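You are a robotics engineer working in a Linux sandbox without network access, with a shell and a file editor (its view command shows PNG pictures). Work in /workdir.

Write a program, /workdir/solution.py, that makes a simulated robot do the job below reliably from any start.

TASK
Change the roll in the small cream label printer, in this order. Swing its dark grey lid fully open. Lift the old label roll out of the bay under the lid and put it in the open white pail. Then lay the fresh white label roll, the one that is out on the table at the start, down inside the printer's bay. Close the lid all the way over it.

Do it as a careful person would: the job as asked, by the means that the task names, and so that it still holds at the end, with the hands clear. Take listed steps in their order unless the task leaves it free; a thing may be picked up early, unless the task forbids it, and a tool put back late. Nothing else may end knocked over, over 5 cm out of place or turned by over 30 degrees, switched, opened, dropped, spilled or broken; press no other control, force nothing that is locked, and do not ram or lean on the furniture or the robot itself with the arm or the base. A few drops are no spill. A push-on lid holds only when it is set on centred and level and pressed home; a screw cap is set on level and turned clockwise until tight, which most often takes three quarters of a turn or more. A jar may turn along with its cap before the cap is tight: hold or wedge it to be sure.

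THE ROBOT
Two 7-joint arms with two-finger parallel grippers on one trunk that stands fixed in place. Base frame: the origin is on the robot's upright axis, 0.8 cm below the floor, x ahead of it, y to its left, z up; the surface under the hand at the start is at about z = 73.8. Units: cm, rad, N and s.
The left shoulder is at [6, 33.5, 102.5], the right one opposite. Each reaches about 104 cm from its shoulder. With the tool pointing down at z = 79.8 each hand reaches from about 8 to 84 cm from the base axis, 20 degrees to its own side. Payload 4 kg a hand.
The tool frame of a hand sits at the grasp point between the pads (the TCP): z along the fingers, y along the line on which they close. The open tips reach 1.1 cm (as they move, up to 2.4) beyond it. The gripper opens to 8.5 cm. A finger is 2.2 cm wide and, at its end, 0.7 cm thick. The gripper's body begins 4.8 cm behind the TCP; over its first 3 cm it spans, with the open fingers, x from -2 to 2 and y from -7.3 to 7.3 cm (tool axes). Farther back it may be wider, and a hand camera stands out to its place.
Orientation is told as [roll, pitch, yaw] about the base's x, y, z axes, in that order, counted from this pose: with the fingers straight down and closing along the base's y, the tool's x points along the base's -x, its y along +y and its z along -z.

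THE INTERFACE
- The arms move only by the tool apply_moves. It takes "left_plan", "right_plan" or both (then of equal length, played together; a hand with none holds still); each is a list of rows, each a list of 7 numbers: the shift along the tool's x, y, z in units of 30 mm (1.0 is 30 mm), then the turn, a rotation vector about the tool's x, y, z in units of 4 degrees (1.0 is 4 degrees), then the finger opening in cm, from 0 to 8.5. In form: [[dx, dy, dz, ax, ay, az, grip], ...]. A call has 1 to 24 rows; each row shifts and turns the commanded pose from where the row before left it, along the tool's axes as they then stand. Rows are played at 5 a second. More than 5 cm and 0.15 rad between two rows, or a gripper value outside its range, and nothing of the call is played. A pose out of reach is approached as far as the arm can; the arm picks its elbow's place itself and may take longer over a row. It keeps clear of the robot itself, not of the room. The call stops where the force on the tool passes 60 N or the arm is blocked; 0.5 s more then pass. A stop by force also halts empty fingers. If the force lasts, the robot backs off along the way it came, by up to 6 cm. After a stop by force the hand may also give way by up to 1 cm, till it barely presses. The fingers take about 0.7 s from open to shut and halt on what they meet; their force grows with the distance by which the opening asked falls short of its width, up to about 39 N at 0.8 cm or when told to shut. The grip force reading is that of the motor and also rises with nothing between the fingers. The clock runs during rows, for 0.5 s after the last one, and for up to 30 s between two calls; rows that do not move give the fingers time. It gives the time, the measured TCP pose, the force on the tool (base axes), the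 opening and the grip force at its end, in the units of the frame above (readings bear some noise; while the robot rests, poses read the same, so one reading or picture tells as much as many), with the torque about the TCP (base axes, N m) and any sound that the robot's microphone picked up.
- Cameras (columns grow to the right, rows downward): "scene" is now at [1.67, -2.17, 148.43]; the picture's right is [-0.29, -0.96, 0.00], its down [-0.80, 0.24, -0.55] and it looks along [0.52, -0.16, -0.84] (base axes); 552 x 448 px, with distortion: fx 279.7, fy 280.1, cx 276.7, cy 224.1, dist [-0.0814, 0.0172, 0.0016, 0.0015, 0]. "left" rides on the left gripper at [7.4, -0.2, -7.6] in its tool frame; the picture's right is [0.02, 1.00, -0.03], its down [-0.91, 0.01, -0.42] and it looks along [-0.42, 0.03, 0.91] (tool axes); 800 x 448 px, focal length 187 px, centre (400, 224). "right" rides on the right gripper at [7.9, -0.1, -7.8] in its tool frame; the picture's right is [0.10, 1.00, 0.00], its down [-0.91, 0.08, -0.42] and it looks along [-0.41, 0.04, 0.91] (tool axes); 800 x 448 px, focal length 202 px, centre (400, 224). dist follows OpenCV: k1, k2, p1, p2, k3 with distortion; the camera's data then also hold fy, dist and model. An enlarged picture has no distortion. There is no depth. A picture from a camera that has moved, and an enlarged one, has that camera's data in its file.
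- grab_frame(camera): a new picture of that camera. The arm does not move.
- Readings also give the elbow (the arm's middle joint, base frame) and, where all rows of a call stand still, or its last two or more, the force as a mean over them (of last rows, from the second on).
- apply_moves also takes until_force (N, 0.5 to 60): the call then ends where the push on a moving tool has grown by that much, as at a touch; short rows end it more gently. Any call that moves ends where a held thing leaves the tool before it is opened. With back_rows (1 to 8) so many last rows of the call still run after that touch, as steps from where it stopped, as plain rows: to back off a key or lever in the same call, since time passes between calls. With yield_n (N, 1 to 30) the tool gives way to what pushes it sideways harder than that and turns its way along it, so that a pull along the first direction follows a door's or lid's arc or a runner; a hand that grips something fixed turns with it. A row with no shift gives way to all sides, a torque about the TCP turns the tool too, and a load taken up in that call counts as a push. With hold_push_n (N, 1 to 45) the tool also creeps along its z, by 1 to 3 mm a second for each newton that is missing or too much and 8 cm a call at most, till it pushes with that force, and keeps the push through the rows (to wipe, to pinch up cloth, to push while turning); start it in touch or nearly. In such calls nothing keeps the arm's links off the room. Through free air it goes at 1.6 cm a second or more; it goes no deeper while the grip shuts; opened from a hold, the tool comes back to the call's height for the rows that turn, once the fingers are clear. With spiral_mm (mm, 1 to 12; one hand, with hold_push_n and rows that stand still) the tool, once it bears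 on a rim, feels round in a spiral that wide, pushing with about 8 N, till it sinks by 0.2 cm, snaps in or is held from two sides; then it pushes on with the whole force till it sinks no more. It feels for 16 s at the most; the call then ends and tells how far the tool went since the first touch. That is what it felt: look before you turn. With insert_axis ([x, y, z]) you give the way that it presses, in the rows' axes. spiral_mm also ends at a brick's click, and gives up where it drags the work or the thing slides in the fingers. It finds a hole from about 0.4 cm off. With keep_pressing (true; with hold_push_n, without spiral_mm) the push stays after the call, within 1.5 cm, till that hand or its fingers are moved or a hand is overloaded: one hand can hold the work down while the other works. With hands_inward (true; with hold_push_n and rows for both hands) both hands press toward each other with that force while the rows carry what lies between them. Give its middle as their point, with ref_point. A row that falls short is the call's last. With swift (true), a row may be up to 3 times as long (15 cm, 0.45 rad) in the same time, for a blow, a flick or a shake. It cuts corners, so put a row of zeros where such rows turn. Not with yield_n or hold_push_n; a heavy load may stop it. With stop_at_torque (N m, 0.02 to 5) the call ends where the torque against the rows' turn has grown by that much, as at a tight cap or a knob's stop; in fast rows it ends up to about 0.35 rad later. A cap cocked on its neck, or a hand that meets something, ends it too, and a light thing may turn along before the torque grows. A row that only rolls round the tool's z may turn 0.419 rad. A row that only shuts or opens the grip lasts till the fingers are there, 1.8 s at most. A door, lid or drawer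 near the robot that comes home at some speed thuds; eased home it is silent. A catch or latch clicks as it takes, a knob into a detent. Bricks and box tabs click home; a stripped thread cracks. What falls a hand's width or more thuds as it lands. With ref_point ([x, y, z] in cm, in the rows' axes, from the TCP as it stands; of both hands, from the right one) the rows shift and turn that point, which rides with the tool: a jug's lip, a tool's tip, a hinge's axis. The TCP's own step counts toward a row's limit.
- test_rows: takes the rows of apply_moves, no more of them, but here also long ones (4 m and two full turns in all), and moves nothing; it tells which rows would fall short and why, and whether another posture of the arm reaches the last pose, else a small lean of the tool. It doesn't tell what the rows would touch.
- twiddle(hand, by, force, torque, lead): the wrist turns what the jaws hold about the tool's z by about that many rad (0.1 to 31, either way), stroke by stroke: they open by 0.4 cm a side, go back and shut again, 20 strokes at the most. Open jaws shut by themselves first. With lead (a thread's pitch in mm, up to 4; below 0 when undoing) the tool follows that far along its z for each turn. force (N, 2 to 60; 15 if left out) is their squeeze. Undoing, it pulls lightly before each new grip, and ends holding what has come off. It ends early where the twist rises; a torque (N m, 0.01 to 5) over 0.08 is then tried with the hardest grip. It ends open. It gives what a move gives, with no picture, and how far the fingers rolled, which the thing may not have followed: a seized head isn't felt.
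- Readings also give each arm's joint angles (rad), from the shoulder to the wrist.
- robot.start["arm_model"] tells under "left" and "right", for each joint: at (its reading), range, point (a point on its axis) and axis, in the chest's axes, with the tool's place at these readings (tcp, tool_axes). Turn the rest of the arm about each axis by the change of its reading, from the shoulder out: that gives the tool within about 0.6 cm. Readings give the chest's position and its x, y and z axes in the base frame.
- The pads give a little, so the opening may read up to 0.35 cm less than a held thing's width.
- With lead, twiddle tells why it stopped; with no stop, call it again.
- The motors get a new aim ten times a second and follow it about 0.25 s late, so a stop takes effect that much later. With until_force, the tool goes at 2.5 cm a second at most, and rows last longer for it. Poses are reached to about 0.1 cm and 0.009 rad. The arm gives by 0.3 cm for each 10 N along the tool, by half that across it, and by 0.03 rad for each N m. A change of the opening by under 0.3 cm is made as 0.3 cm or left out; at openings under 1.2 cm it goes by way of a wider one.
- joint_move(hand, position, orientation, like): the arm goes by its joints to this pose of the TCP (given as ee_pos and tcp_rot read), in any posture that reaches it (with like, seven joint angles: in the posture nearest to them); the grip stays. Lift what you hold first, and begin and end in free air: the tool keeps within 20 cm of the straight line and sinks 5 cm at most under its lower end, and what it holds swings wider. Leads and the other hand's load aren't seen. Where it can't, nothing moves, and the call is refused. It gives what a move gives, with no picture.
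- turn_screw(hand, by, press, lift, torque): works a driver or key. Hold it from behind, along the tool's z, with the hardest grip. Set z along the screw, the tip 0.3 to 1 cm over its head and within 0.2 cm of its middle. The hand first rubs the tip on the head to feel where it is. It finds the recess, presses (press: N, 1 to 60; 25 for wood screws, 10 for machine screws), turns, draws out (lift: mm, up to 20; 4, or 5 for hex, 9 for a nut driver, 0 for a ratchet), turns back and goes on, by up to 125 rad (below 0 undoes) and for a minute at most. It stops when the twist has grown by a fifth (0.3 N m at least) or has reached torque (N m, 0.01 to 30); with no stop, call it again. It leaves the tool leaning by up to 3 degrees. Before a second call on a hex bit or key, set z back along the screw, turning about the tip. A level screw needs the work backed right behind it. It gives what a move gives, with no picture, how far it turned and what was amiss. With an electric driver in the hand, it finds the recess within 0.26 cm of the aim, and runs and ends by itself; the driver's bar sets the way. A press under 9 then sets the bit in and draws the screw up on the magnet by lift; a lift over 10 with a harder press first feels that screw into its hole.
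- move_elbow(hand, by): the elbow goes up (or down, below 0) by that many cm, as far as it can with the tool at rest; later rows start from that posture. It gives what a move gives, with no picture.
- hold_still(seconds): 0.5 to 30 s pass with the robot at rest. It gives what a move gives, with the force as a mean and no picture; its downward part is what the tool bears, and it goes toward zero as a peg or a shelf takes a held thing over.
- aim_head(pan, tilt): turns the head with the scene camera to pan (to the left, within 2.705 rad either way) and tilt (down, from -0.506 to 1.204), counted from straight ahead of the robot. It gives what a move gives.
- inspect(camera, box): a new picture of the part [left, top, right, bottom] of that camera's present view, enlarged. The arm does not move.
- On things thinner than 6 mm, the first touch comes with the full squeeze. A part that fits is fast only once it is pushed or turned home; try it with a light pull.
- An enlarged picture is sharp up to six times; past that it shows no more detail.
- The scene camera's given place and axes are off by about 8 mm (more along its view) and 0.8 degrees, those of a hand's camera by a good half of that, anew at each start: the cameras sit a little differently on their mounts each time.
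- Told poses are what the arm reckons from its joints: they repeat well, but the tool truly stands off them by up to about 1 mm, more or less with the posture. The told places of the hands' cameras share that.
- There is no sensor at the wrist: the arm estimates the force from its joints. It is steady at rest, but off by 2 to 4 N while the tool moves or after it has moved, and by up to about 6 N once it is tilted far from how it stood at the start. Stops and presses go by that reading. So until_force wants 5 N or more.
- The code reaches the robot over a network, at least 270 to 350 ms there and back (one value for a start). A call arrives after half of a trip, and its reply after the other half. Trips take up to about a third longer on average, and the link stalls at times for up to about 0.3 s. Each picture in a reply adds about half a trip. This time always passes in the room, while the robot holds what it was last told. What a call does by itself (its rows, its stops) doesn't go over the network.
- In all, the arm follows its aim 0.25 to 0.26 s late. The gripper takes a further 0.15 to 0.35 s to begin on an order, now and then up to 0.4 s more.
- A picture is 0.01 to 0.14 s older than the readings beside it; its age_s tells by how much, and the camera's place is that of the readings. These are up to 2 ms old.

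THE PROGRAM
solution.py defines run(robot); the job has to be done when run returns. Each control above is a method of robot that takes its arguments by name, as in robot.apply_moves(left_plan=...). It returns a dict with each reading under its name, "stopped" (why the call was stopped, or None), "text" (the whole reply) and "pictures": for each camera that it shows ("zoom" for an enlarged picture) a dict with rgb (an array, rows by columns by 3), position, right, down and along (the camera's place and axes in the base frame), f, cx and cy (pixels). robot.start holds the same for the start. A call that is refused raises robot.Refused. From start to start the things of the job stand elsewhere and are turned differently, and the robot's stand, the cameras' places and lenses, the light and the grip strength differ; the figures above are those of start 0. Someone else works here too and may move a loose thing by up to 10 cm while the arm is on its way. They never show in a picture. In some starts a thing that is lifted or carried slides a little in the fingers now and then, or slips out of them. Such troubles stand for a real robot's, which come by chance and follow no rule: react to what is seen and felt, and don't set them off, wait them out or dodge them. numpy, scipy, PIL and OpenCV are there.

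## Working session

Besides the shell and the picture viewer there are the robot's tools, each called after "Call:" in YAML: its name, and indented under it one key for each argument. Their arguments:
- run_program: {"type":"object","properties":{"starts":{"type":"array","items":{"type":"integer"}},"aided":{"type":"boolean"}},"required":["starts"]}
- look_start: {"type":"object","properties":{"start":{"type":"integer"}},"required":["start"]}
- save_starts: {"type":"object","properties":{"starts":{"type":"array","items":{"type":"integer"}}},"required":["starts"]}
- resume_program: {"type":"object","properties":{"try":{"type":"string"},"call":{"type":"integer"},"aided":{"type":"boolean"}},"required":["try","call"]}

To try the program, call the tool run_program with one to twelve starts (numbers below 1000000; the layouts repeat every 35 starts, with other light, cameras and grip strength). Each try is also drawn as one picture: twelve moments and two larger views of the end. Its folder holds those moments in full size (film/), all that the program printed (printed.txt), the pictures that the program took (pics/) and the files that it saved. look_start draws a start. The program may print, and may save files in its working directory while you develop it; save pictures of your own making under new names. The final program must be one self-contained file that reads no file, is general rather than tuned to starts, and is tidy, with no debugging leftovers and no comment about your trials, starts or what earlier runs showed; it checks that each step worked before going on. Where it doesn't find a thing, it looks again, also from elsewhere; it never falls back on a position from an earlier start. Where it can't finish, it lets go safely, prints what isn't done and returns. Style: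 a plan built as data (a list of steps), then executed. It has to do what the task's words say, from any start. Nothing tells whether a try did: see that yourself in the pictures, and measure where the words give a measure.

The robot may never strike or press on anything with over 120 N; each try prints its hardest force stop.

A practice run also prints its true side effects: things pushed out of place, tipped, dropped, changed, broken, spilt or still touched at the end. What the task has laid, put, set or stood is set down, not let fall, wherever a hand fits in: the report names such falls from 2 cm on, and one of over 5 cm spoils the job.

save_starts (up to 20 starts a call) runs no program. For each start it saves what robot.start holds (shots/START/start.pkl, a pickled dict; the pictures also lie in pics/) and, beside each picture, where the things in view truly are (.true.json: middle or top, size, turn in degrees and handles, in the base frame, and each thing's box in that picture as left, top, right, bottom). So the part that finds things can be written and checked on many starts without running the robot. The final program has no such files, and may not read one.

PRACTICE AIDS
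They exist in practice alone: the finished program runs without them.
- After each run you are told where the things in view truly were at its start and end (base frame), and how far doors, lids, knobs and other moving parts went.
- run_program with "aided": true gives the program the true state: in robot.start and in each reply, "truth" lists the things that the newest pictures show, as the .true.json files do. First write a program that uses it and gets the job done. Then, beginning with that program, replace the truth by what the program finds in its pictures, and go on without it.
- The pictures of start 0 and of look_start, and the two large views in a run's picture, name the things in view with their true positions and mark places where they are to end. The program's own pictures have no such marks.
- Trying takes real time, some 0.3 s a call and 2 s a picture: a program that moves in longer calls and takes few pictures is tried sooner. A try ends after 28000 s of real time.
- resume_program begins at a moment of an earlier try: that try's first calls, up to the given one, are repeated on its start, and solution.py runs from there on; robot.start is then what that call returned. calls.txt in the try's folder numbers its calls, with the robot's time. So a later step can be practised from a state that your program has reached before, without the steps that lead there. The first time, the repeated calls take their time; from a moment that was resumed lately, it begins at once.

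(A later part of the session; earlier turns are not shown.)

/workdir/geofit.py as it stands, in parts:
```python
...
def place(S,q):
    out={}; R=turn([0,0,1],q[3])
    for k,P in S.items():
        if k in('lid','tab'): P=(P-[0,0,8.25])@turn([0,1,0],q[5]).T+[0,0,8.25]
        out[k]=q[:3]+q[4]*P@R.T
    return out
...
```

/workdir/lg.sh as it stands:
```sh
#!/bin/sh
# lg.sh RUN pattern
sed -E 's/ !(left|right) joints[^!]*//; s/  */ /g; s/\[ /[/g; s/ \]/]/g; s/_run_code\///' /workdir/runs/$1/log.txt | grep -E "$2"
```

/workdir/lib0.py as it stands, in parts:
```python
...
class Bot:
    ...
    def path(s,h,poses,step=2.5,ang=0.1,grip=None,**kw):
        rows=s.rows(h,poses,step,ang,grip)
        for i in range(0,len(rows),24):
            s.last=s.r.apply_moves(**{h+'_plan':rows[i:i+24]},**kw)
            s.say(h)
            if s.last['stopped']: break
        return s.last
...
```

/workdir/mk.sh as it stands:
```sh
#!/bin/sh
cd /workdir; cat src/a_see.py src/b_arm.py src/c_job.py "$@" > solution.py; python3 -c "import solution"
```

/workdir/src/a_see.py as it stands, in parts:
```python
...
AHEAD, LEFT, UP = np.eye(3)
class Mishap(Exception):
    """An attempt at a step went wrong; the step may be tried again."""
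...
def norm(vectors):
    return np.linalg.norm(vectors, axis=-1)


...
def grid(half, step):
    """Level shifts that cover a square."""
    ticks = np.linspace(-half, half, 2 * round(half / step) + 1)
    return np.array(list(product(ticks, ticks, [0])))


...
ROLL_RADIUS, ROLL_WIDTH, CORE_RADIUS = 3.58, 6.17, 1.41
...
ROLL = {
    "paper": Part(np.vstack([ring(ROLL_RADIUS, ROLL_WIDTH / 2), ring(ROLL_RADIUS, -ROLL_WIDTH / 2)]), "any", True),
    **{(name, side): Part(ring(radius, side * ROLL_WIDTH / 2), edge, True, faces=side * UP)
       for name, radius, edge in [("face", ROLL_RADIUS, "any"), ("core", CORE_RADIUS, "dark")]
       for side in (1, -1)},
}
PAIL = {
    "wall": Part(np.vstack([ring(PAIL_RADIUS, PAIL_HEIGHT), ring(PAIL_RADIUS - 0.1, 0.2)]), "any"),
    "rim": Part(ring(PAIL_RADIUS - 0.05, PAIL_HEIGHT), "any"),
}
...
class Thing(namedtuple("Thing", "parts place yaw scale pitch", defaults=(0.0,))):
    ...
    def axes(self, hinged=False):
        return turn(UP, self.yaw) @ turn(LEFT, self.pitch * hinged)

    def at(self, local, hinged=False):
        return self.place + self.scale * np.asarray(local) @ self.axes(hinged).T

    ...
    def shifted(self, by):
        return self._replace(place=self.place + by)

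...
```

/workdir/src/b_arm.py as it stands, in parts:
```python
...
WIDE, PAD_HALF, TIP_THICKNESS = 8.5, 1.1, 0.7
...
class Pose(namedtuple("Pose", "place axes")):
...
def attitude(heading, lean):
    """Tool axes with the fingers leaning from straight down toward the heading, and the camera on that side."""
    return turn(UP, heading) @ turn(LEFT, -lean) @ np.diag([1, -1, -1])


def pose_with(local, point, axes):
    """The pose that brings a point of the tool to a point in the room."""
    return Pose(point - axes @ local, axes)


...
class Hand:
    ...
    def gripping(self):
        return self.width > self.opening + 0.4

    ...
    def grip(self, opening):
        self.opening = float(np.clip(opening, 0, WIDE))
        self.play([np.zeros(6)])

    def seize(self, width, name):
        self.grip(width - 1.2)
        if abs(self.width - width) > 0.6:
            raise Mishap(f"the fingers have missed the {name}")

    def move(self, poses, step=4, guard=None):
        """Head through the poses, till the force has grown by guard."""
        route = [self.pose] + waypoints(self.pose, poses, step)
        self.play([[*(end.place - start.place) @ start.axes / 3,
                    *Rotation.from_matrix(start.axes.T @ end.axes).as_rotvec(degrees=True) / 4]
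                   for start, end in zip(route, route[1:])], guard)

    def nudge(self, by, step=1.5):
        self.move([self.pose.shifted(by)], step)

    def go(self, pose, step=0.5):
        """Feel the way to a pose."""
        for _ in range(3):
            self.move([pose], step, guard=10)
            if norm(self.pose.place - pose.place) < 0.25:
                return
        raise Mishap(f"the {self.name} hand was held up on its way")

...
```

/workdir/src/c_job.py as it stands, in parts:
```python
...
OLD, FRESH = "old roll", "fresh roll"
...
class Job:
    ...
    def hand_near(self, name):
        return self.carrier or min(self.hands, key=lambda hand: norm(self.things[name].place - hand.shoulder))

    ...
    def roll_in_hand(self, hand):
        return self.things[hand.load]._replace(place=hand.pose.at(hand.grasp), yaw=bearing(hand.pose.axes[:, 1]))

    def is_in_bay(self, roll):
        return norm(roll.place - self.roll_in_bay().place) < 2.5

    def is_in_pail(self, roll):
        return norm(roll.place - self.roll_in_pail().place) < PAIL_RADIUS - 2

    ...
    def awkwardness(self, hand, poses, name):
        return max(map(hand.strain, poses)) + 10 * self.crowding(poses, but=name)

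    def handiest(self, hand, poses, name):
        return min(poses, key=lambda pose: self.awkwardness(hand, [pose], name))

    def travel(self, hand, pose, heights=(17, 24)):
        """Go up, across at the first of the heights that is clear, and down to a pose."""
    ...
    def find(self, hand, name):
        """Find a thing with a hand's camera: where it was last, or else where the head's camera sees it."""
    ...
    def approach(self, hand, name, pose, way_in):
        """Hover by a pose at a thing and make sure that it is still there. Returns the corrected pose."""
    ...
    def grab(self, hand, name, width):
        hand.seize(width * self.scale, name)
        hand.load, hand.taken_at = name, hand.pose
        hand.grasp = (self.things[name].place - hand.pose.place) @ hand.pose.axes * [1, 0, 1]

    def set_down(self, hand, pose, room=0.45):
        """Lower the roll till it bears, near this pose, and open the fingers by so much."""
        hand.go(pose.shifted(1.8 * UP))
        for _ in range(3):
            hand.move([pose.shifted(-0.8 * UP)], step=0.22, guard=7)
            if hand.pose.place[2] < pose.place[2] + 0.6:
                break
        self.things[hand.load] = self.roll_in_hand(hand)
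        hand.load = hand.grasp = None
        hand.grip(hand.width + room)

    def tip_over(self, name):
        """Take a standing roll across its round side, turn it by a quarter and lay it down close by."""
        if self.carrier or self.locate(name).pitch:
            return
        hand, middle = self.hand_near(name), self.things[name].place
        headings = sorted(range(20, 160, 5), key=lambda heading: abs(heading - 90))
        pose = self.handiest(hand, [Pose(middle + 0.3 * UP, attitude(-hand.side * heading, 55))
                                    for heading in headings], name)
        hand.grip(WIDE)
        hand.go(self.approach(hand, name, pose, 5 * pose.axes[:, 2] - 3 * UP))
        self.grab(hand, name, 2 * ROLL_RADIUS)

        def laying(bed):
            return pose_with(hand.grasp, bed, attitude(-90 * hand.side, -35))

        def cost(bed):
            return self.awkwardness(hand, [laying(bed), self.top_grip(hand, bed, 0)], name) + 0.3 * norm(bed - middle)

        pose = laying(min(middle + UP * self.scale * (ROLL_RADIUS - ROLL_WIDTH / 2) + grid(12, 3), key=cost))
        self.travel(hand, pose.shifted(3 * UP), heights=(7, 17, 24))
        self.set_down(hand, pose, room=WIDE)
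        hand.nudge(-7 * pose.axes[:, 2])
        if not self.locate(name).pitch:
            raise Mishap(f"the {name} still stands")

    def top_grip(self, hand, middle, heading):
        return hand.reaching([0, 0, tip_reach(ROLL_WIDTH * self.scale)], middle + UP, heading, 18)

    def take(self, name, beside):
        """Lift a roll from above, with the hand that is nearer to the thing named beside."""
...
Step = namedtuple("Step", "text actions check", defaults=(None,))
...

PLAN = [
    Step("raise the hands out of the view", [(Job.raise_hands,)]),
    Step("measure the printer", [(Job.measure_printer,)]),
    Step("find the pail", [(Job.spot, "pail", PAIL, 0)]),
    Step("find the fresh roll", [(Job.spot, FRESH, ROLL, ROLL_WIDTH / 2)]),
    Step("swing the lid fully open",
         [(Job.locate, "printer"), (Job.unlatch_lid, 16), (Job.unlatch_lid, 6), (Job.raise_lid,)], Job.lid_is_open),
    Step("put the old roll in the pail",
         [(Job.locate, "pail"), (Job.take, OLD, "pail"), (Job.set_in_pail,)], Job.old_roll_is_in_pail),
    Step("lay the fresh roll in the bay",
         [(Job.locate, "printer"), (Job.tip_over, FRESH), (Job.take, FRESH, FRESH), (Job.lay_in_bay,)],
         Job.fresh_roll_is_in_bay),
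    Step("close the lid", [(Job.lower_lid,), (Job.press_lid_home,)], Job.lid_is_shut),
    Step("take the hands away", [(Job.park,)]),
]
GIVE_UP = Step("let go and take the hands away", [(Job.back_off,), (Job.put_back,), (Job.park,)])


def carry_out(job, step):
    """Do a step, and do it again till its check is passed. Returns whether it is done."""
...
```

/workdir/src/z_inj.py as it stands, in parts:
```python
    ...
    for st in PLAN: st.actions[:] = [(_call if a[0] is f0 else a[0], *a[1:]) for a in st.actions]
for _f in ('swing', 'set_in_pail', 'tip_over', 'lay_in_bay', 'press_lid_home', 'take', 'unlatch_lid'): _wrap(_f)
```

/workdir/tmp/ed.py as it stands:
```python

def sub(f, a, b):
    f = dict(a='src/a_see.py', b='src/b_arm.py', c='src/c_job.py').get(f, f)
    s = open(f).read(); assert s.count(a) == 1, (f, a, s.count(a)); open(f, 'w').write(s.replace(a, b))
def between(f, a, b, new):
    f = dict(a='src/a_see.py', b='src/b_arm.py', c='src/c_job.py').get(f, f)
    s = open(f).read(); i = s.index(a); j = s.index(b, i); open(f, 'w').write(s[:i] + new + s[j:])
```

```bash
cd /workdir && cat > tmp/e7.py <<'E'
import sys; sys.path.insert(0,'tmp')
from ed import *
sub('b','self.grip(width - 1.2)','self.grip(width - 2)')
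sub('b','return self.width > self.opening + 0.4','return self.width > self.opening + 0.25')
between('c','    def set_down(self','    def top_grip(','''    def set_down(self, hand, pose, room=0.45):
        """Lower the roll till it bears, near this pose, and open the fingers by so much."""
        hand.move([pose.shifted(1.8 * UP)], step=0.5, guard=10)
        for _ in range(3):
            hand.move([pose.shifted(-0.8 * UP)], step=0.22, guard=7)
            if hand.pose.place[2] < pose.place[2] + 0.6:
                break
        if norm(hand.pose.place - pose.place) > 3:
            raise Mishap(f"the {hand.load} was held up on its way down")
        self.things[hand.load] = self.roll_in_hand(hand)
        hand.load = hand.grasp = None
        hand.grip(hand.width + room)

    def take_by_side(self, name):
        """If the roll stands, take it across its round side."""
        hand = self.hand_near(name)
        if hand.load or self.find(hand, name).pitch:
            return
        roll = self.things[name]
        if self.is_in_bay(roll) or self.is_in_pail(roll):
            raise Mishap(f"there is no room to tip the {name} over")
        headings = sorted(range(20, 160, 5), key=lambda heading: abs(heading - 90))
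        poses = [Pose(roll.place + 0.3 * UP, attitude(-hand.side * heading, 55)) for heading in headings]
        pose = self.handiest(hand, poses, name)
        hand.grip(WIDE)
        hand.go(self.approach(hand, name, pose, 5 * pose.axes[:, 2] - 3 * UP))
        self.grab(hand, name, 2 * ROLL_RADIUS)

    def tip_over(self, name):
        """Turn a roll that was taken standing by a quarter, and lay it down close by."""
        hand, roll = self.carrier, self.things[name]
        if roll.pitch:
            return

        def laying(bed):
            return pose_with(hand.grasp, bed, attitude(-90 * hand.side, -35))

        def cost(bed):
            poses = laying(bed), self.top_grip(hand, bed, 0)
            return self.awkwardness(hand, poses, name) + 0.3 * norm(bed - roll.place)

        pose = laying(min(roll.at(UP * (ROLL_RADIUS - ROLL_WIDTH / 2)) + grid(12, 3), key=cost))
        self.travel(hand, pose.shifted(3 * UP), heights=(7, 17, 24))
        self.set_down(hand, pose, room=WIDE)
        hand.nudge(-7 * pose.axes[:, 2])
        if not self.find(hand, name).pitch:
            raise Mishap(f"the {name} still stands")

''')
between('c','PLAN = [','GIVE_UP','''PLAN = [
    Step("raise the hands out of the view", [(Job.raise_hands,)]),
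    Step("measure the printer", [(Job.measure_printer,)]),
    Step("find the pail", [(Job.spot, "pail", PAIL, 0)]),
    Step("find the fresh roll", [(Job.spot, FRESH, ROLL, ROLL_WIDTH / 2)]),
    Step("swing the lid fully open",
         [(Job.locate, "printer"), (Job.unlatch_lid, 16), (Job.unlatch_lid, 6), (Job.raise_lid,)],
         Job.lid_is_open),
    Step("put the old roll in the pail",
         [(Job.locate, "pail"), (Job.take, OLD, "pail"), (Job.set_in_pail,)],
         Job.old_roll_is_in_pail),
    Step("lay the fresh roll in the bay",
         [(Job.locate, "printer"), (Job.take_by_side, FRESH), (Job.tip_over, FRESH),
          (Job.take, FRESH, FRESH), (Job.lay_in_bay,)],
         Job.fresh_roll_is_in_bay),
    Step("close the lid", [(Job.lower_lid,), (Job.press_lid_home,)], Job.lid_is_shut),
    Step("take the hands away", [(Job.park,)]),
]
''')
E
python3 tmp/e7.py && sed -i "s/'tip_over', 'lay_in_bay'/'take_by_side', 'lay_in_bay'/" mkinj.py && python3 mkinj.py 0=drop:fresh:tip_over/travel:0.3 21=drop:fresh:tip_over/travel:0.6 34=drop:old:approach/travel:0.6,move:fresh:take_by_side:-7:-7:0 3=move:printer:unlatch_lid:4:6:0,move:pail:set_in_pail:-2:3:0,drop:fresh:approach/travel:0.7 && ./mk.sh src/z_dev.py src/z_inj.py && echo ok
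```

```text
ok
```

Call:
run_program:
  starts: [0,21,34,3]
  aided: true

```text
start 0: the program ran to its end; ended at 455 s after 224 calls; force stops 0; side effects: none; picture: runs/025_start0/film.png
truly, at the start (base frame, cm): printer lid middle [75.7, -0.6, 85.2], turned to 18.2 degrees (shut 0.0, open 105.0); label roll middle [74.3, -0.5, 78.5], turned -5.0 degrees; small pail middle [35.6, -14.6, 80.3], turned -61.0 degrees; label roll middle [58.3, 17.0, 76.8], turned -130.0 degrees
truly, at the end (base frame, cm): printer lid middle [74.9, -0.6, 83.5], turned to -0.0 degrees (shut 0.0, open 105.0); label roll middle [36.2, -14.3, 77.6], turned -163.0 degrees; small pail middle [35.6, -14.6, 80.3], turned -61.0 degrees; label roll middle [74.3, -0.4, 78.6], turned 176.0 degrees; printer roll bay top [74.9, -0.6, 75.1], turned -94.0 degrees; sealer arm middle [84.0, -42.6, 92.3], turned to -22.0 degrees (shut -22.0, open 0.0)
truly, parts that move: printer lid turns from 0 (shut) to 105 (open) degrees: 18.2 at the start, -0 to 105 on the way, -0 at the end; sealer arm turns from -22 (shut) to 0 (open) degrees: -22 at the start, -22 to -22 on the way, -22 at the end; printer switch turns from -12 (shut) to 12 (open) degrees: -12 at the start, -12 to -12 on the way, -12 at the end; print key slides from 0 (shut) to 3 (open) mm: -0 at the start, -0 to -0 on the way, -0 at the end
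TEST drop:fresh:tip_over/travel:0.3
Trying to lay the fresh roll in the bay: the fresh roll has left the fingers.
The roll is changed.

start 21: the program ran to its end; ended at 660 s after 311 calls; force stops 0; side effects: none; picture: runs/025_start21/film.png
truly, at the start (base frame, cm): printer lid middle [77.0, 0.3, 92.7], turned to 16.7 degrees (shut 0.0, open 105.0); label roll middle [75.6, 0.4, 85.5], turned -5.0 degrees; small pail middle [31.5, -50.8, 87.4], turned 94.0 degrees; label roll middle [55.3, 27.6, 83.5], turned -64.0 degrees
truly, at the end (base frame, cm): printer lid middle [86.1, -0.4, 94.5], turned to 105.0 degrees (shut 0.0, open 105.0); label roll middle [31.7, -50.8, 84.4], turned 163.0 degrees; small pail middle [31.5, -50.8, 87.4], turned 94.0 degrees; label roll middle [55.2, 24.2, 83.5], turned -51.0 degrees; printer roll bay top [76.4, 0.3, 81.7], turned -94.0 degrees; sealer arm middle [86.4, -46.0, 100.6], turned to -22.0 degrees (shut -22.0, open 0.0)
truly, parts that move: printer lid turns from 0 (shut) to 105 (open) degrees: 16.7 at the start, 16.5 to 105 on the way, 105 at the end; sealer arm turns from -22 (shut) to 0 (open) degrees: -22 at the start, -22 to -22 on the way, -22 at the end; printer switch turns from -12 (shut) to 12 (open) degrees: -12 at the start, -12 to -12 on the way, -12 at the end; print key slides from 0 (shut) to 3 (open) mm: -0 at the start, -0 to -0 on the way, -0 at the end
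TEST drop:fresh:tip_over/travel:0.6
Trying to lay the fresh roll in the bay: the fresh roll was held up on its way down.
Trying to lay the fresh roll in the bay: the printer is nowhere to be seen.
Trying to lay the fresh roll in the bay: the printer is nowhere to be seen.
Trying to lay the fresh roll in the bay: the printer is nowhere to be seen.
Trying to lay the fresh roll in the bay: the printer is nowhere to be seen.
Not done: lay the fresh roll in the bay; close the lid; take the hands away

start 34: the program ran to its end; ended at 424 s after 210 calls; force stops 0; side effects: none; picture: runs/025_start34/film.png
truly, at the start (base frame, cm): printer lid middle [75.3, 6.4, 92.4], turned to 9.9 degrees (shut 0.0, open 105.0); label roll middle [74.3, 6.4, 85.9], turned -1.0 degrees; small pail middle [35.4, -37.3, 87.9], turned 63.0 degrees; label roll middle [41.4, 30.8, 83.9], turned -54.0 degrees; print key middle [65.4, 3.5, 89.5], slid to -0.0 (shut 0.0, open 0.3); printer switch middle [65.5, 9.5, 89.5], turned to -12.0 degrees (shut -12.0, open 12.0)
truly, at the end (base frame, cm): printer lid middle [75.4, 6.5, 91.4], turned to -0.0 degrees (shut 0.0, open 105.0); label roll middle [35.6, -37.4, 84.3], turned -56.0 degrees; small pail middle [35.4, -37.3, 87.9], turned 63.0 degrees; printer roll bay top [75.4, 6.5, 82.1], turned -91.0 degrees; sealer arm middle [88.8, -39.0, 101.1], turned to -22.0 degrees (shut -22.0, open 0.0)
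truly, parts that move: printer lid turns from 0 (shut) to 105 (open) degrees: 9.9 at the start, -0 to 105 on the way, -0 at the end; print key slides from 0 (shut) to 3 (open) mm: -0 at the start, -0 to -0 on the way, -0 at the end; printer switch turns from -12 (shut) to 12 (open) degrees: -12 at the start, -12 to -12 on the way, -12 at the end; sealer arm turns from -22 (shut) to 0 (open) degrees: -22 at the start, -22 to -22 on the way, -22 at the end
TEST drop:old:approach/travel:0.6 move:fresh:take_by_side:-7:-7:0
Trying to put the old roll in the pail: the old roll has left the fingers.
The roll is changed.

start 3: the program ran to its end; ended at 725 s after 450 calls; force stops 0; side effects: label roll on the floor; picture: runs/025_start3/film.png
truly, at the start (base frame, cm): printer lid middle [78.8, 2.6, 88.1], turned to -0.0 degrees (shut 0.0, open 105.0); small pail middle [32.1, -36.2, 84.7], turned -24.0 degrees; label roll middle [37.3, 25.5, 80.9], turned 103.0 degrees; printer switch middle [70.1, 6.4, 86.3], turned to -12.0 degrees (shut -12.0, open 12.0); print key middle [69.4, 0.7, 86.3], slid to -0.0 (shut 0.0, open 0.3)
truly, at the end (base frame, cm): printer lid middle [88.5, 1.6, 91.6], turned to 105.0 degrees (shut 0.0, open 105.0); label roll middle [32.0, -36.2, 81.8], turned 177.0 degrees; small pail middle [32.1, -36.2, 84.7], turned -24.0 degrees; printer roll bay top [79.1, 2.6, 79.1], turned -96.0 degrees; sealer arm middle [87.9, -42.5, 97.5], turned to -22.0 degrees (shut -22.0, open 0.0)
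truly, parts that move: printer lid turns from 0 (shut) to 105 (open) degrees: -0 at the start, -0 to 105 on the way, 105 at the end; printer switch turns from -12 (shut) to 12 (open) degrees: -12 at the start, -12 to -12 on the way, -12 at the end; print key slides from 0 (shut) to 3 (open) mm: -0 at the start, -0 to -0 on the way, -0 at the end; sealer arm turns from -22 (shut) to 0 (open) degrees: -22 at the start, -22 to -22 on the way, -22 at the end
TEST move:printer:unlatch_lid:4:6:0 move:pail:set_in_pail:-2:3:0 drop:fresh:approach/travel:0.7
Trying to swing the lid fully open: the printer isn't where it was.
Trying to put the old roll in the pail: the pail isn't where it was.
Trying to lay the fresh roll in the bay: the fresh roll has left the fingers.
Trying to lay the fresh roll in the bay: the fresh roll isn't where it was.
Trying to lay the fresh roll in the bay: the fresh roll isn't where it was.
Trying to lay the fresh roll in the bay: the fresh roll isn't where it was.
Trying to lay the fresh roll in the bay: the fresh roll isn't where it was.
Not done: lay the fresh roll in the bay; close the lid; take the hands away
```

```bash
cd /workdir && ./lg.sh 025_start21 '.' | awk '$1>=238 && $1<=285' | cut -c1-150 | head -18; echo; ./lg.sh 025_start3 ' P | V .* roll |lay_in_bay/approach/travel' | grep -v regauge | awk '$1>=300 && !($2=="V" && $8<0.64)' | cut -c1-150 | head -14
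```

```text
238 M tip_over/travel l [55.4 27.2 87.4] F [-1 1 -1] w 6.88 73 q [0.3 0.7 -0.2 1.5 0.6 1.2 0.8]
240 M tip_over/set_down l [55.4 27.1 87.4] F [-2 2 0] w 6.88 72 q [0.3 0.8 -0.2 1.5 0.6 1.2 0.8] !stopped in row 3 (left hand): the force on the tool 
241 M tip_over/set_down l [55.4 27.1 87.4] F [0 0 -2] w 6.88 72 q [0.3 0.8 -0.2 1.5 0.6 1.2 0.8] !stopped in row 4 (left hand): the force on the tool 
243 M tip_over/set_down l [55.4 27. 87.4] F [0 2 -1] w 6.88 73 q [0.3 0.8 -0.2 1.5 0.6 1.3 0.8] !stopped in row 4 (left hand): the force on the tool c
244 M tip_over/set_down l [55.4 27. 87.4] F [-1 1 -2] w 6.88 72 q [0.3 0.8 -0.2 1.5 0.6 1.3 0.8] !stopped in row 3 (left hand): the force on the tool 
244 P Trying to lay the fresh roll in the bay: the fresh roll was held up on its way down.
246 M back_off/nudge l [55.4 27.1 92.4] F [-2 2 -4] w 6.88 72 q [0.3 0.7 -0.2 1.4 0.6 1.4 0.9]
251 M find/look/travel l [49. 6.2 105.6] F [0 1 -1] w 6.88 72 q [0.8 0.1 0.1 2. 0.7 0.5 -1.1]
256 M find/look/travel l [58.2 21.6 104.7] F [1 1 0] w 6.88 72 q [-0.7 0.4 -0.8 1.8 -0.6 0.7 1.3]
262 M sweep/park/travel l [51. 51.9 116.8] F [0 0 -2] w 6.88 72 q [-0.6 0.3 -0.3 1.1 0.1 1.6 0.3]
263 V 49 <genexpr>/sweep/sight scene printer sup 0.80 [82.7 -0.3 88.8] yaw -4.5 s 1.070 p 90.9 err [0.12 -0.05 -0.15] lid 105.0
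263 V 50 <genexpr>/sweep/sight scene printer sup 0.23 [77.1 70.7 88.8] yaw -154.6 s 1.070 p 6.3 err [-5.47 70.94 -0.15] lid 105.0
263 V 51 <genexpr>/sweep/sight scene printer sup 0.25 [216.6 99.1 88.8] yaw 59.0 s 1.070 p 90.8 err [134.01 99.3 -0.15] lid 105.0
263 V 52 <genexpr>/sweep/sight scene printer sup 0.27 [7. 45.5 88.8] yaw -182.0 s 1.070 p 34.1 err [-75.63 45.65 -0.15] lid 105.0
263 V 53 <genexpr>/sweep/sight scene printer sup 0.09 [32.8 -13. 88.8] yaw -13.9 s 1.070 p 4.0 err [-49.82 -12.76 -0.15] lid 105.0
263 V 54 <genexpr>/sweep/sight scene printer sup 0.11 [13.1 2.6 88.8] yaw -105.2 s 1.070 p 39.5 err [-69.52 2.79 -0.15] lid 105.0
279 M find/look/travel l [49.2 11.5 107.] F [0 2 -1] w 6.88 72 q [-0. 0.1 -0.7 1.9 0.6 0.6 -0.8]
281 M find/look/travel l [49. 6.3 105.7] F [0 0 0] w 6.88 72 q [0.1 0.2 -0.7 2. 0.9 0.6 -1.3]

300 V 58 find/look/sight left roll sup 0.98 [37.3 25.5 80.8] yaw -1.9 s 1.035 p 0.0 err [-0.04 0.03 -0.06] 103.0 0
309 V 59 take_by_side/approach/confirmed left roll sup 0.91 [37.3 25.6 80.7] yaw -1.9 s 1.035 p 0.0 err [0.04 0.08 -0.16] 103.0 0
309 V 60 take_by_side/approach/confirmed left roll sup 0.91 [37.3 25.6 80.7] yaw -1.9 s 1.035 p 0.0 err [0.04 0.08 -0.16] 103.0 0
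333 V 61 find/look/sight left roll sup 0.93 [37.5 25.5 81.3] yaw 90.6 s 1.035 p 90.0 err [-0.03 0.04 -0.08] -180.0 90
336 V 62 find/look/sight left roll sup 0.93 [37.5 25.6 81.3] yaw 90.5 s 1.035 p 90.0 err [-0.04 0.06 -0.07] -180.0 90
341 V 63 take/approach/confirmed left roll sup 0.88 [37.4 25.6 81.4] yaw 90.4 s 1.035 p 90.0 err [-0.07 0.06 -0.03] -180.0 90
341 V 64 take/approach/confirmed left roll sup 0.88 [37.4 25.6 81.4] yaw 90.4 s 1.035 p 90.0 err [-0.07 0.06 -0.03] -180.0 90
358 M lay_in_bay/approach/travel l [70.9 6.4 94.9] F [1 -2 0] w 8.53 0 q [0.7 0.9 0.8 1. -0.6 1.2 -0.]
359 M lay_in_bay/approach/travel l [70.8 6.4 94.9] F [1 0 1] w 4.39 0 q [0.8 0.9 0.8 1. -0.6 1.2 0.] !heard: thud
359 P Trying to lay the fresh roll in the bay: the fresh roll has left the fingers.
385 V 74 find/look/sight left roll sup 0.72 [66.6 5.9 81.5] yaw 172.2 s 1.035 p 90.0 err [34.62 42.14 -0.29] 177.0 90
396 V 76 <genexpr>/sweep/sight scene roll sup 0.87 [70. 1.1 82.7] yaw -6.0 s 1.035 p 90.0 err [37.97 37.27 0.86] 177.0 90
409 V 82 <genexpr>/sweep/sight scene roll sup 0.69 [71.7 1. 81.3] yaw -85.8 s 1.035 p 0.0 err [39.65 37.19 -0.53] 177.0 90
445 V 99 find/look/sight left roll sup 0.70 [67.4 3.1 84.1] yaw 90.4 s 1.035 p 90.0 err [35.44 39.33 2.26] 177.0 90
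```

```bash
cd /workdir && ls && wc -l src/*.py && cat mk.sh && cat src/a_see.py
```

```text
body.py
dist.py
geo.py
geofit.py
lg.sh
lib0.py
mk.sh
mkinj.py
mont.py
pics
qs.py
rep.py
runs
shots
show.py
solution.py
src
src_020
start0
summ.py
tmp
vs.py
  389 src/a_see.py
  189 src/b_arm.py
  517 src/c_job.py
   53 src/z_dev.py
   34 src/z_inj.py
 1182 total
#!/bin/sh
cd /workdir; cat src/a_see.py src/b_arm.py src/c_job.py "$@" > solution.py; python3 -c "import solution"
"""Change the roll in the label printer.

Things are found by fitting outline models to the pictures. The printer, seen
from several sides, also gives the table's height, the size of the things and
the errors of the camera mounts. The job itself is the list PLAN at the end.
Lengths are in cm, forces in N and angles in degrees, unless said otherwise.
"""
from collections import namedtuple
from itertools import chain, islice, product

import cv2
import numpy as np
from scipy.ndimage import map_coordinates, maximum_filter
from scipy.optimize import least_squares
from scipy.spatial.transform import Rotation

AHEAD, LEFT, UP = np.eye(3)


class Mishap(Exception):
    """An attempt at a step went wrong; the step may be tried again."""


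def turn(axis, angle):
    return Rotation.from_rotvec(axis * np.radians(angle)).as_matrix()


def norm(vectors):
    return np.linalg.norm(vectors, axis=-1)


def bearing(vector):
    return np.degrees(np.arctan2(vector[1], vector[0]))


def wrap(angle, period=360):
    return (angle + period / 2) % period - period / 2


def grid(half, step):
    """Level shifts that cover a square."""
    ticks = np.linspace(-half, half, 2 * round(half / step) + 1)
    return np.array(list(product(ticks, ticks, [0])))


# ------------------------------------------------------------------ shapes

# A convex piece of a thing. edge: "dark" if it is darker than what surrounds
# it, "any" for any contrast, None if its outline isn't used. A hinged piece
# follows the thing's pitch, a solid one hides what lies behind it, and a flat
# one shows only from the side that it faces.
Part = namedtuple("Part", "points edge hinged solid faces", defaults=(False, False, None))


def block(low, high, corner=0.0, top=0.0):
    """Points on a box whose upright and top edges are rounded."""
    middle, half = np.add(high, low)[:2] / 2, np.subtract(high, low)[:2] / 2
    points = []
    for quarter, signs in enumerate([(1, 1), (-1, 1), (-1, -1), (1, -1)]):
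        centre = middle + signs * (half - corner)
        for angle in np.radians(90 * quarter + np.linspace(0, 90, 5)):
            out = np.array([np.cos(angle), np.sin(angle)])
            points.append([*(centre + corner * out), low[2]])
            for rise in np.radians([0, 30, 60, 90]):
                points.append([*(centre + (corner - top + top * np.cos(rise)) * out),
                               high[2] - top + top * np.sin(rise)])
    return np.array(points)


def ring(radius, height):
    angles = np.linspace(0, 2 * np.pi, 48, endpoint=False)
    return np.c_[radius * np.cos(angles), radius * np.sin(angles), np.full(48, height)]


# Proportions at scale 1. The printer's origin is the middle of its hinge, with
# x toward its back. A roll's origin is its middle, the pail's is its foot.
HINGE_HEIGHT, DECK, LID_FRONT, LID_TOP = 8.25, -0.2, -11.2, 2.62
TAB_WIDTH, TAB_HEIGHT, LID_OPEN, LID_LATCHED = 4.0, 2.03, 105, 1.4
SWITCH, KEY = np.array([-14.63, 2.79, 0.14]), np.array([-14.7, -2.79, 0.14])
BETWEEN_KEYS = 0.2
CRADLE = np.array([-6.41, 0, -3.33])
ROLL_RADIUS, ROLL_WIDTH, CORE_RADIUS = 3.58, 6.17, 1.41
PAIL_RADIUS, PAIL_HEIGHT, PAIL_FLOOR = 7.9, 13.5, 0.7

BODY = {
    "switch": Part(block([-1.09, -0.68, -0.34], [1.09, 0.68, 0.34], 0.25, 0.2) @ turn(LEFT, -12) + SWITCH, "dark"),
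    "key": Part(block([-0.77, -1.07, -0.31], [0.77, 1.07, 0.31], 0.3, 0.25) + KEY, "dark"),
    "lamp": Part(block([-14.07, -0.24, -0.18], [-13.59, 0.24, -0.13]), "dark"),
    "slot": Part(block([-17.85, -3.48, -4.3], [-17.82, 3.48, -3.9]), "dark", faces=-AHEAD),
    "tray": Part(block([-22.08, -1.98, -5.18], [-17.82, 1.98, -4.94]), "dark"),
    "front": Part(block([-17.8, -5.7, -8], [-11, 5.7, DECK - 0.1]), None, solid=True),
    "back wall": Part(block([-1, -5.7, -8], [-0.4, 5.7, DECK]), None, solid=True),
    "left wall": Part(block([-11, 5, -8], [-1, 5.7, DECK]), None, solid=True),
    "right wall": Part(block([-11, -5.7, -8], [-1, -5, DECK]), None, solid=True),
}
PRINTER = {
    **BODY,
    "lid": Part(block([LID_FRONT, -5.7, 0.11], [-0.11, 5.7, LID_TOP], 1.15, 0.72), "dark", True, True),
    "tab": Part(block([-12.62, -1.97, 1.8], [-11.1, 1.97, 2.31], 0.15, 0.1), "dark", True, True),
}
ROLL = {
    "paper": Part(np.vstack([ring(ROLL_RADIUS, ROLL_WIDTH / 2), ring(ROLL_RADIUS, -ROLL_WIDTH / 2)]), "any", True),
    **{(name, side): Part(ring(radius, side * ROLL_WIDTH / 2), edge, True, faces=side * UP)
       for name, radius, edge in [("face", ROLL_RADIUS, "any"), ("core", CORE_RADIUS, "dark")]
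       for side in (1, -1)},
}
PAIL = {
    "wall": Part(np.vstack([ring(PAIL_RADIUS, PAIL_HEIGHT), ring(PAIL_RADIUS - 0.1, 0.2)]), "any"),
    "rim": Part(ring(PAIL_RADIUS - 0.05, PAIL_HEIGHT), "any"),
}


class Box(namedtuple("Box", "origin axes low high")):
    """A box that reaches from low to high along its own axes."""

    def hides(self, points, eye):
        start = (points - self.origin) @ self.axes
        way = (eye - points) @ self.axes + 1e-9
        cuts = (self.low - start) / way, (self.high - start) / way
        enter, leave = np.minimum(*cuts).max(1), np.maximum(*cuts).min(1)
        return (enter < leave) & (leave > 0) & (enter < 1)

    def distance(self, points):
        local = (points - self.origin) @ self.axes
        return norm(local - np.clip(local, self.low, self.high))


class Thing(namedtuple("Thing", "parts place yaw scale pitch", defaults=(0.0,))):
    """A shape in the room. pitch is the lid's opening, or 90 for a lying roll."""

    def axes(self, hinged=False):
        return turn(UP, self.yaw) @ turn(LEFT, self.pitch * hinged)

    def at(self, local, hinged=False):
        return self.place + self.scale * np.asarray(local) @ self.axes(hinged).T

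    def local(self, point):
        return (point - self.place) @ self.axes() / self.scale

    def shifted(self, by):
        return self._replace(place=self.place + by)

    def changed(self, by):
        """The thing with its x, y, z, yaw, scale and pitch changed by so much."""
        return Thing(self.parts, self.place + by[:3], self.yaw + by[3], self.scale + by[4], self.pitch + by[5])

    def boxes(self):
        return {name: Box(self.place, self.axes(part.hinged),
                          self.scale * part.points.min(0), self.scale * part.points.max(0))
                for name, part in self.parts.items()}

    def solids(self):
        return {name: box for name, box in self.boxes().items() if self.parts[name].solid}


# ------------------------------------------------------------------ pictures

LEAST_OUTLINE = 20  # a shorter visible outline counts for less


class Outline(namedtuple("Outline", "local hinged dark normals")):
    """Points on a thing's visible edges, with their outward normals in the picture."""

    def points(self, thing):
        return np.where(self.hinged[:, None], thing.at(self.local, True), thing.at(self.local))


class View:
    """A picture, its camera, and the boxes that may stand in the way of things."""

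    def __init__(self, picture, camera, mount_errors, screens=()):
        self.camera, self.mount_errors, self.screens = camera, mount_errors, list(screens)
        self.position = np.array(picture["position"])
        self.axes = np.column_stack([picture[name] for name in ("right", "down", "along")])
        self.focal = np.array([picture["f"], picture.get("fy", picture["f"])], np.float32)
        self.centre = np.array([picture["cx"], picture["cy"]], np.float32)
        self.rgb = np.asarray(picture["rgb"], np.uint8)
        self.size = np.array(self.rgb.shape[1::-1])
        if picture.get("dist") is not None:
            lens = np.vstack([np.c_[np.diag(self.focal), self.centre], UP])
            self.rgb = cv2.undistort(self.rgb, lens, np.array(picture["dist"], float))
        self.shade = (self.rgb.min(2) + self.rgb.mean(2)).astype(np.float32) / 2
        down, right = np.gradient(cv2.GaussianBlur(self.shade, (0, 0), 1.0))
        self.slope = right + 1j * down
        self.grain = max(0.35, 1.8 * float(np.median(abs(self.slope))))
        self.edges = self.slope / np.hypot(abs(self.slope), self.grain)

    def frame(self, error=None):
        """The camera's true place and axes, given the error of its mount."""
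        error = self.mount_errors[self.camera] if error is None else error
        return self.position + self.axes @ error[:3], self.axes @ turn(error[3:], 1)

    def project(self, points, error=None):
        eye, axes = self.frame(error)
        seen = (points - eye) @ axes
        return seen[..., :2] / np.maximum(seen[..., 2:], 1) * self.focal + self.centre

    def point_at(self, pixel, height):
        eye, axes = self.frame()
        ray = axes @ np.append((pixel - self.centre) / self.focal, 1)
        return eye + ray * (height - eye[2]) / ray[2]

    def pixels_per_cm(self, point):
        return self.focal[0] / max((point - self.position) @ self.axes[:, 2], 5)

    def holds(self, pixels):
        return ((pixels > 3) & (pixels < self.size - 4)).all(-1)

    def outline(self, thing, spacing=0.25):
        eye, solids, pieces = self.frame()[0], thing.solids(), []
        for name, part in thing.parts.items():
            points = thing.at(part.points, part.hinged)
            sight = eye - points.mean(0)
            averted = part.faces is not None and thing.axes(part.hinged) @ part.faces @ sight < 0.15 * norm(sight)
            if part.edge is None or averted:
                continue
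            pixels = self.project(points)
            hull = cv2.convexHull(pixels.astype(np.float32), returnPoints=False)[:, 0]
            hull = np.append(hull, hull[0])
            run = np.append(0, np.cumsum(norm(np.diff(points[hull], axis=0))))
            marks = np.arange(spacing / 2, run[-1], spacing)
            local = np.column_stack([np.interp(marks, run, column) for column in part.points[hull].T])
            sides = (np.diff(pixels[hull], axis=0) @ [1, 1j])[np.searchsorted(run, marks) - 1]
            points = thing.at(local, part.hinged)
            shown = self.holds(self.project(points))
            for box in self.screens + [box for other, box in solids.items() if other != name]:
                shown &= ~box.hides(points, eye)
            if name == "tab":  # it doesn't stand out against the lid behind it
                shown &= ~solids["lid"].hides(points, 2 * points - eye)
            count = shown.sum()
            pieces.append((local[shown], np.full(count, part.hinged), np.full(count, part.edge == "dark"),
                           -1j * np.exp(1j * np.angle(sides[shown]))))
        return Outline(*map(np.concatenate, zip(*pieces)))

    def supports(self, thing, shifts, slop, spacing=0.25):
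        """For each shift of the thing: the share of its outline that has an edge within slop."""
        outline = self.outline(thing, spacing)
        eye, axes = self.frame()
        seen = np.float32((outline.points(thing) - eye) @ axes).T[:, None] + np.float32(shifts @ axes).T[..., None]
        columns, rows = seen[:2] / np.maximum(seen[2], 1) * self.focal[:, None, None] + self.centre[:, None, None]
        normals, best = np.complex64(outline.normals), 0
        spread = max(slop * self.pixels_per_cm(thing.place) - 0.8, 0)
        for offset in np.linspace(-spread, spread, int(spread + 1.7)).tolist():
            edge = self.edges[np.clip(rows + offset * normals.imag + 0.5, 0, self.size[1] - 1).astype(np.int32),
                              np.clip(columns + offset * normals.real + 0.5, 0, self.size[0] - 1).astype(np.int32)]
            agreement = (edge * normals.conj()).real
            best = np.maximum(best, np.where(outline.dark, agreement, abs(agreement)))
        return np.square(np.square(best)).sum(1) / max(len(normals), LEAST_OUTLINE / spacing)

    def support(self, thing):
        return self.supports(thing, np.zeros((1, 3)), 0.12)[0]

    def may_show(self, roll):
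        """Whether there is room for a roll at its place, and something white."""
        hull = cv2.convexHull(self.project(roll.at(ROLL["paper"].points, True)).astype(np.int32))
        inside = self.shade[cv2.fillConvexPoly(np.zeros(self.shade.shape, np.uint8), hull, 1) > 0]
        white = np.sum(inside > 0.72 * np.median(self.shade)) > 0.15 * len(inside)
        return white and all(box.distance(roll.place) > 0.4 * ROLL_WIDTH for box in self.screens)

    def best_match(self, guesses, half, step):
        """The best support among the guesses and their level shifts, and the thing so placed."""
        shifts, found = grid(half, step), []
        for guess in guesses:
            supports = self.supports(guess, shifts, 0.6 * step, spacing=1.5 * step)
            found.append((supports.max(), guess.shifted(shifts[supports.argmax()])))
        return max(found, key=lambda pair: pair[0])

    def nearest_edges(self, thing, reach):
        """The outline, the edge pixel within reach of each of its points, and its weight."""
        outline = self.outline(thing)
        span = max(2.5, reach * self.pixels_per_cm(thing.place))
        offsets = np.arange(-span, span, 0.25)
        normals = outline.normals[:, None]
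        probes = (self.project(outline.points(thing)) @ [1, 1j])[:, None] + offsets * normals
        slope = (map_coordinates(self.slope, [probes.imag, probes.real], order=2, prefilter=False) * normals.conj()).real
        slope = np.where(outline.dark[:, None], np.maximum(slope, 0), abs(slope))
        chosen = np.arange(len(slope)), (slope * np.exp(-0.5 * (offsets / span) ** 2)).argmax(1)
        return outline, probes[chosen], slope[chosen] / np.hypot(slope[chosen], 2 * self.grain)

    def colour_spots(self, channel, radius):
        """Round spots in which one colour channel stands out: (strength, pixel) of each."""
        logs = np.log(cv2.GaussianBlur(self.rgb.astype(np.float32), (0, 0), 0.7) + 12)
        logs -= np.median(logs[logs.sum(2) >= np.median(logs.sum(2))], axis=0)
        excess = np.maximum(logs[..., channel] - np.delete(logs, channel, 2).max(2), 0)
        spots = cv2.GaussianBlur(excess, (0, 0), 0.6 * radius) - cv2.GaussianBlur(excess, (0, 0), 1.8 * radius)
        rows, columns = np.nonzero((spots == maximum_filter(spots, int(2 * radius) + 3)) & (spots > 0.03))
        return [(spots[row, column], np.array([column, row])) for row, column in zip(rows, columns)]

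    def key_pairs(self, near):
        """Pixels of red and green spots that are spaced like the switch and the key, best first."""
        radius, pairs = 0.9 * self.pixels_per_cm(near), []
        for (redness, red), (greenness, green) in product(self.colour_spots(0, radius), self.colour_spots(1, radius)):
            if norm(red - green) < 15 * radius:
                gap = norm(self.point_at(red, near[2]) - self.point_at(green, near[2]))
                if 0.7 < gap / norm(SWITCH - KEY) < 1.4:
                    pairs.append((redness * greenness, np.array([red, green])))
        return [pair for _, pair in sorted(pairs, key=lambda entry: -entry[0])]


MOUNT_SLACK = {"scene": [0.7, 0.7, 1.2, 0.8, 0.8, 0.8],
               "left": [0.4, 0.4, 0.7, 0.45, 0.45, 0.45],
               "right": [0.4, 0.4, 0.7, 0.45, 0.45, 0.45]}
POSE_SLACK = 0.04


def fit(thing, views, slack, reaches=(0.5, 0.3, 0.15, 0.1), sightings=None):
    """Draw a thing's outline onto the edges in the views.

    slack tells how far its x, y, z, yaw, scale and pitch may be off. Given
    sightings, the thing as each view alone shows it, the errors of the camera
    mounts are fitted along with it.
    """
    calibrate = sightings is not None
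    values = np.zeros(6 + (18 + 3 * len(views)) * calibrate)

    def mounts(values):
        return {camera: part * MOUNT_SLACK[camera] for camera, part in zip(MOUNT_SLACK, values[6:24].reshape(-1, 6))}

    def misfits(values, matches, reach):
        moved, found = thing.changed(values[:6] * slack), [values]
        for index, (view, (outline, pixels, weights)) in enumerate(zip(views, matches)):
            error = None
            if calibrate:
                error = mounts(values)[view.camera]
                error[:3] += POSE_SLACK * values[24:].reshape(-1, 3)[index]
            gaps = ((view.project(outline.points(moved), error) @ [1, 1j] - pixels) * outline.normals.conj()).real
            gaps /= view.pixels_per_cm(thing.place) * 0.4 * reach
            found.append(weights * np.sign(gaps) * np.sqrt(np.log1p(gaps ** 2)) * 5 * reach)
        return np.concatenate(found)

    for reach in reaches:
        sightings = sightings or [thing.changed(values[:6] * slack)] * len(views)
        matches = [view.nearest_edges(seen, reach) for view, seen in zip(views, sightings)]
        values, sightings = least_squares(misfits, values, args=(matches, reach), max_nfev=25).x, None
        views[0].mount_errors.update(mounts(values))
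    return thing.changed(values[:6] * slack)


def printers_at_keys(view, expected, level):
    """Printers fitted to the view's red and green spots; if level, at the height of the expected one."""
    eye, height = view.frame()[0], expected.at(KEY)[2]
    slack = [2, 2, 0 if level else 2, 5, 0, 5]
    for pair in view.key_pairs(expected.at(KEY)):
        switch, key = (view.point_at(pixel, height) - eye for pixel in pair)
        stretch = 1 if level else expected.scale * norm(SWITCH - KEY) / norm(switch - key)
        body = Thing(BODY, 0 * UP, wrap(bearing(switch - key) - bearing(SWITCH - KEY)), expected.scale)
        body = body.shifted(eye + stretch * (switch + key) / 2 - body.at((SWITCH + KEY) / 2))
        printer = fit(body, [view], slack, (0.6, 0.3, 0.15))._replace(parts=PRINTER)
        for step, reaches in (0.6, (0.6, 0.3)), (0.3, (0.3, 0.15, 0.1)):
            lids = [printer._replace(pitch=angle) for angle in np.arange(0, LID_OPEN + 1, 5 * step)]
            printer = fit(view.best_match(lids, step, step)[1], [view], slack, reaches)
        yield printer


def in_work_area(point):
    return point[0] > 20 and norm(point[:2]) < 92


def stances(thing, yaw_step):
    """The ways in which a roll or the pail may rest at its place."""
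    if thing.parts is not ROLL:
        return [thing]
    return [thing._replace(pitch=0)] + [thing._replace(pitch=90, yaw=thing.yaw + yaw) for yaw in range(0, 180, yaw_step)]


def proposals(view, thing, half, level):
    """Places up to about half from the expected one at which the view may show the thing, best first."""
    if thing.parts is PRINTER:
        return islice(printers_at_keys(view, thing, level), 6)
    tiles = [thing.shifted(shift) for shift in grid(half, 8) if in_work_area(thing.place + shift)]
    found = [view.best_match(stances(tile, 12), 4, 0.5) for tile in tiles if view.holds(view.project(tile.place))]
    return [guess for _, guess in sorted(found, key=lambda pair: -pair[0])]


def refined(guess, view, level):
    """The thing fitted to a close view, beginning at a rough guess."""
    if guess.parts is PRINTER:
        return next(printers_at_keys(view, guess, level), guess)
    guess = view.best_match(stances(guess, 4), 3, 0.3)[1]
    return fit(guess, [view], [1, 1, 0.5, 10, 0, 0] if guess.parts is ROLL else [1, 1, 0, 0, 0, 0])


def crossed(sightings, views):
    """The printer at the scale at which its sightings, each made at scale 1, come to one place."""
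    eyes = np.array([view.position for view in views])
    rays = np.array([sighting.place for sighting in sightings]) - eyes
    spread = rays - rays.mean(0)
    scale = np.clip(np.sum((eyes.mean(0) - eyes) * spread) / np.sum(spread ** 2), 0.85, 1.15)
    return sightings[-1]._replace(place=(eyes + scale * rays).mean(0), scale=scale)
```

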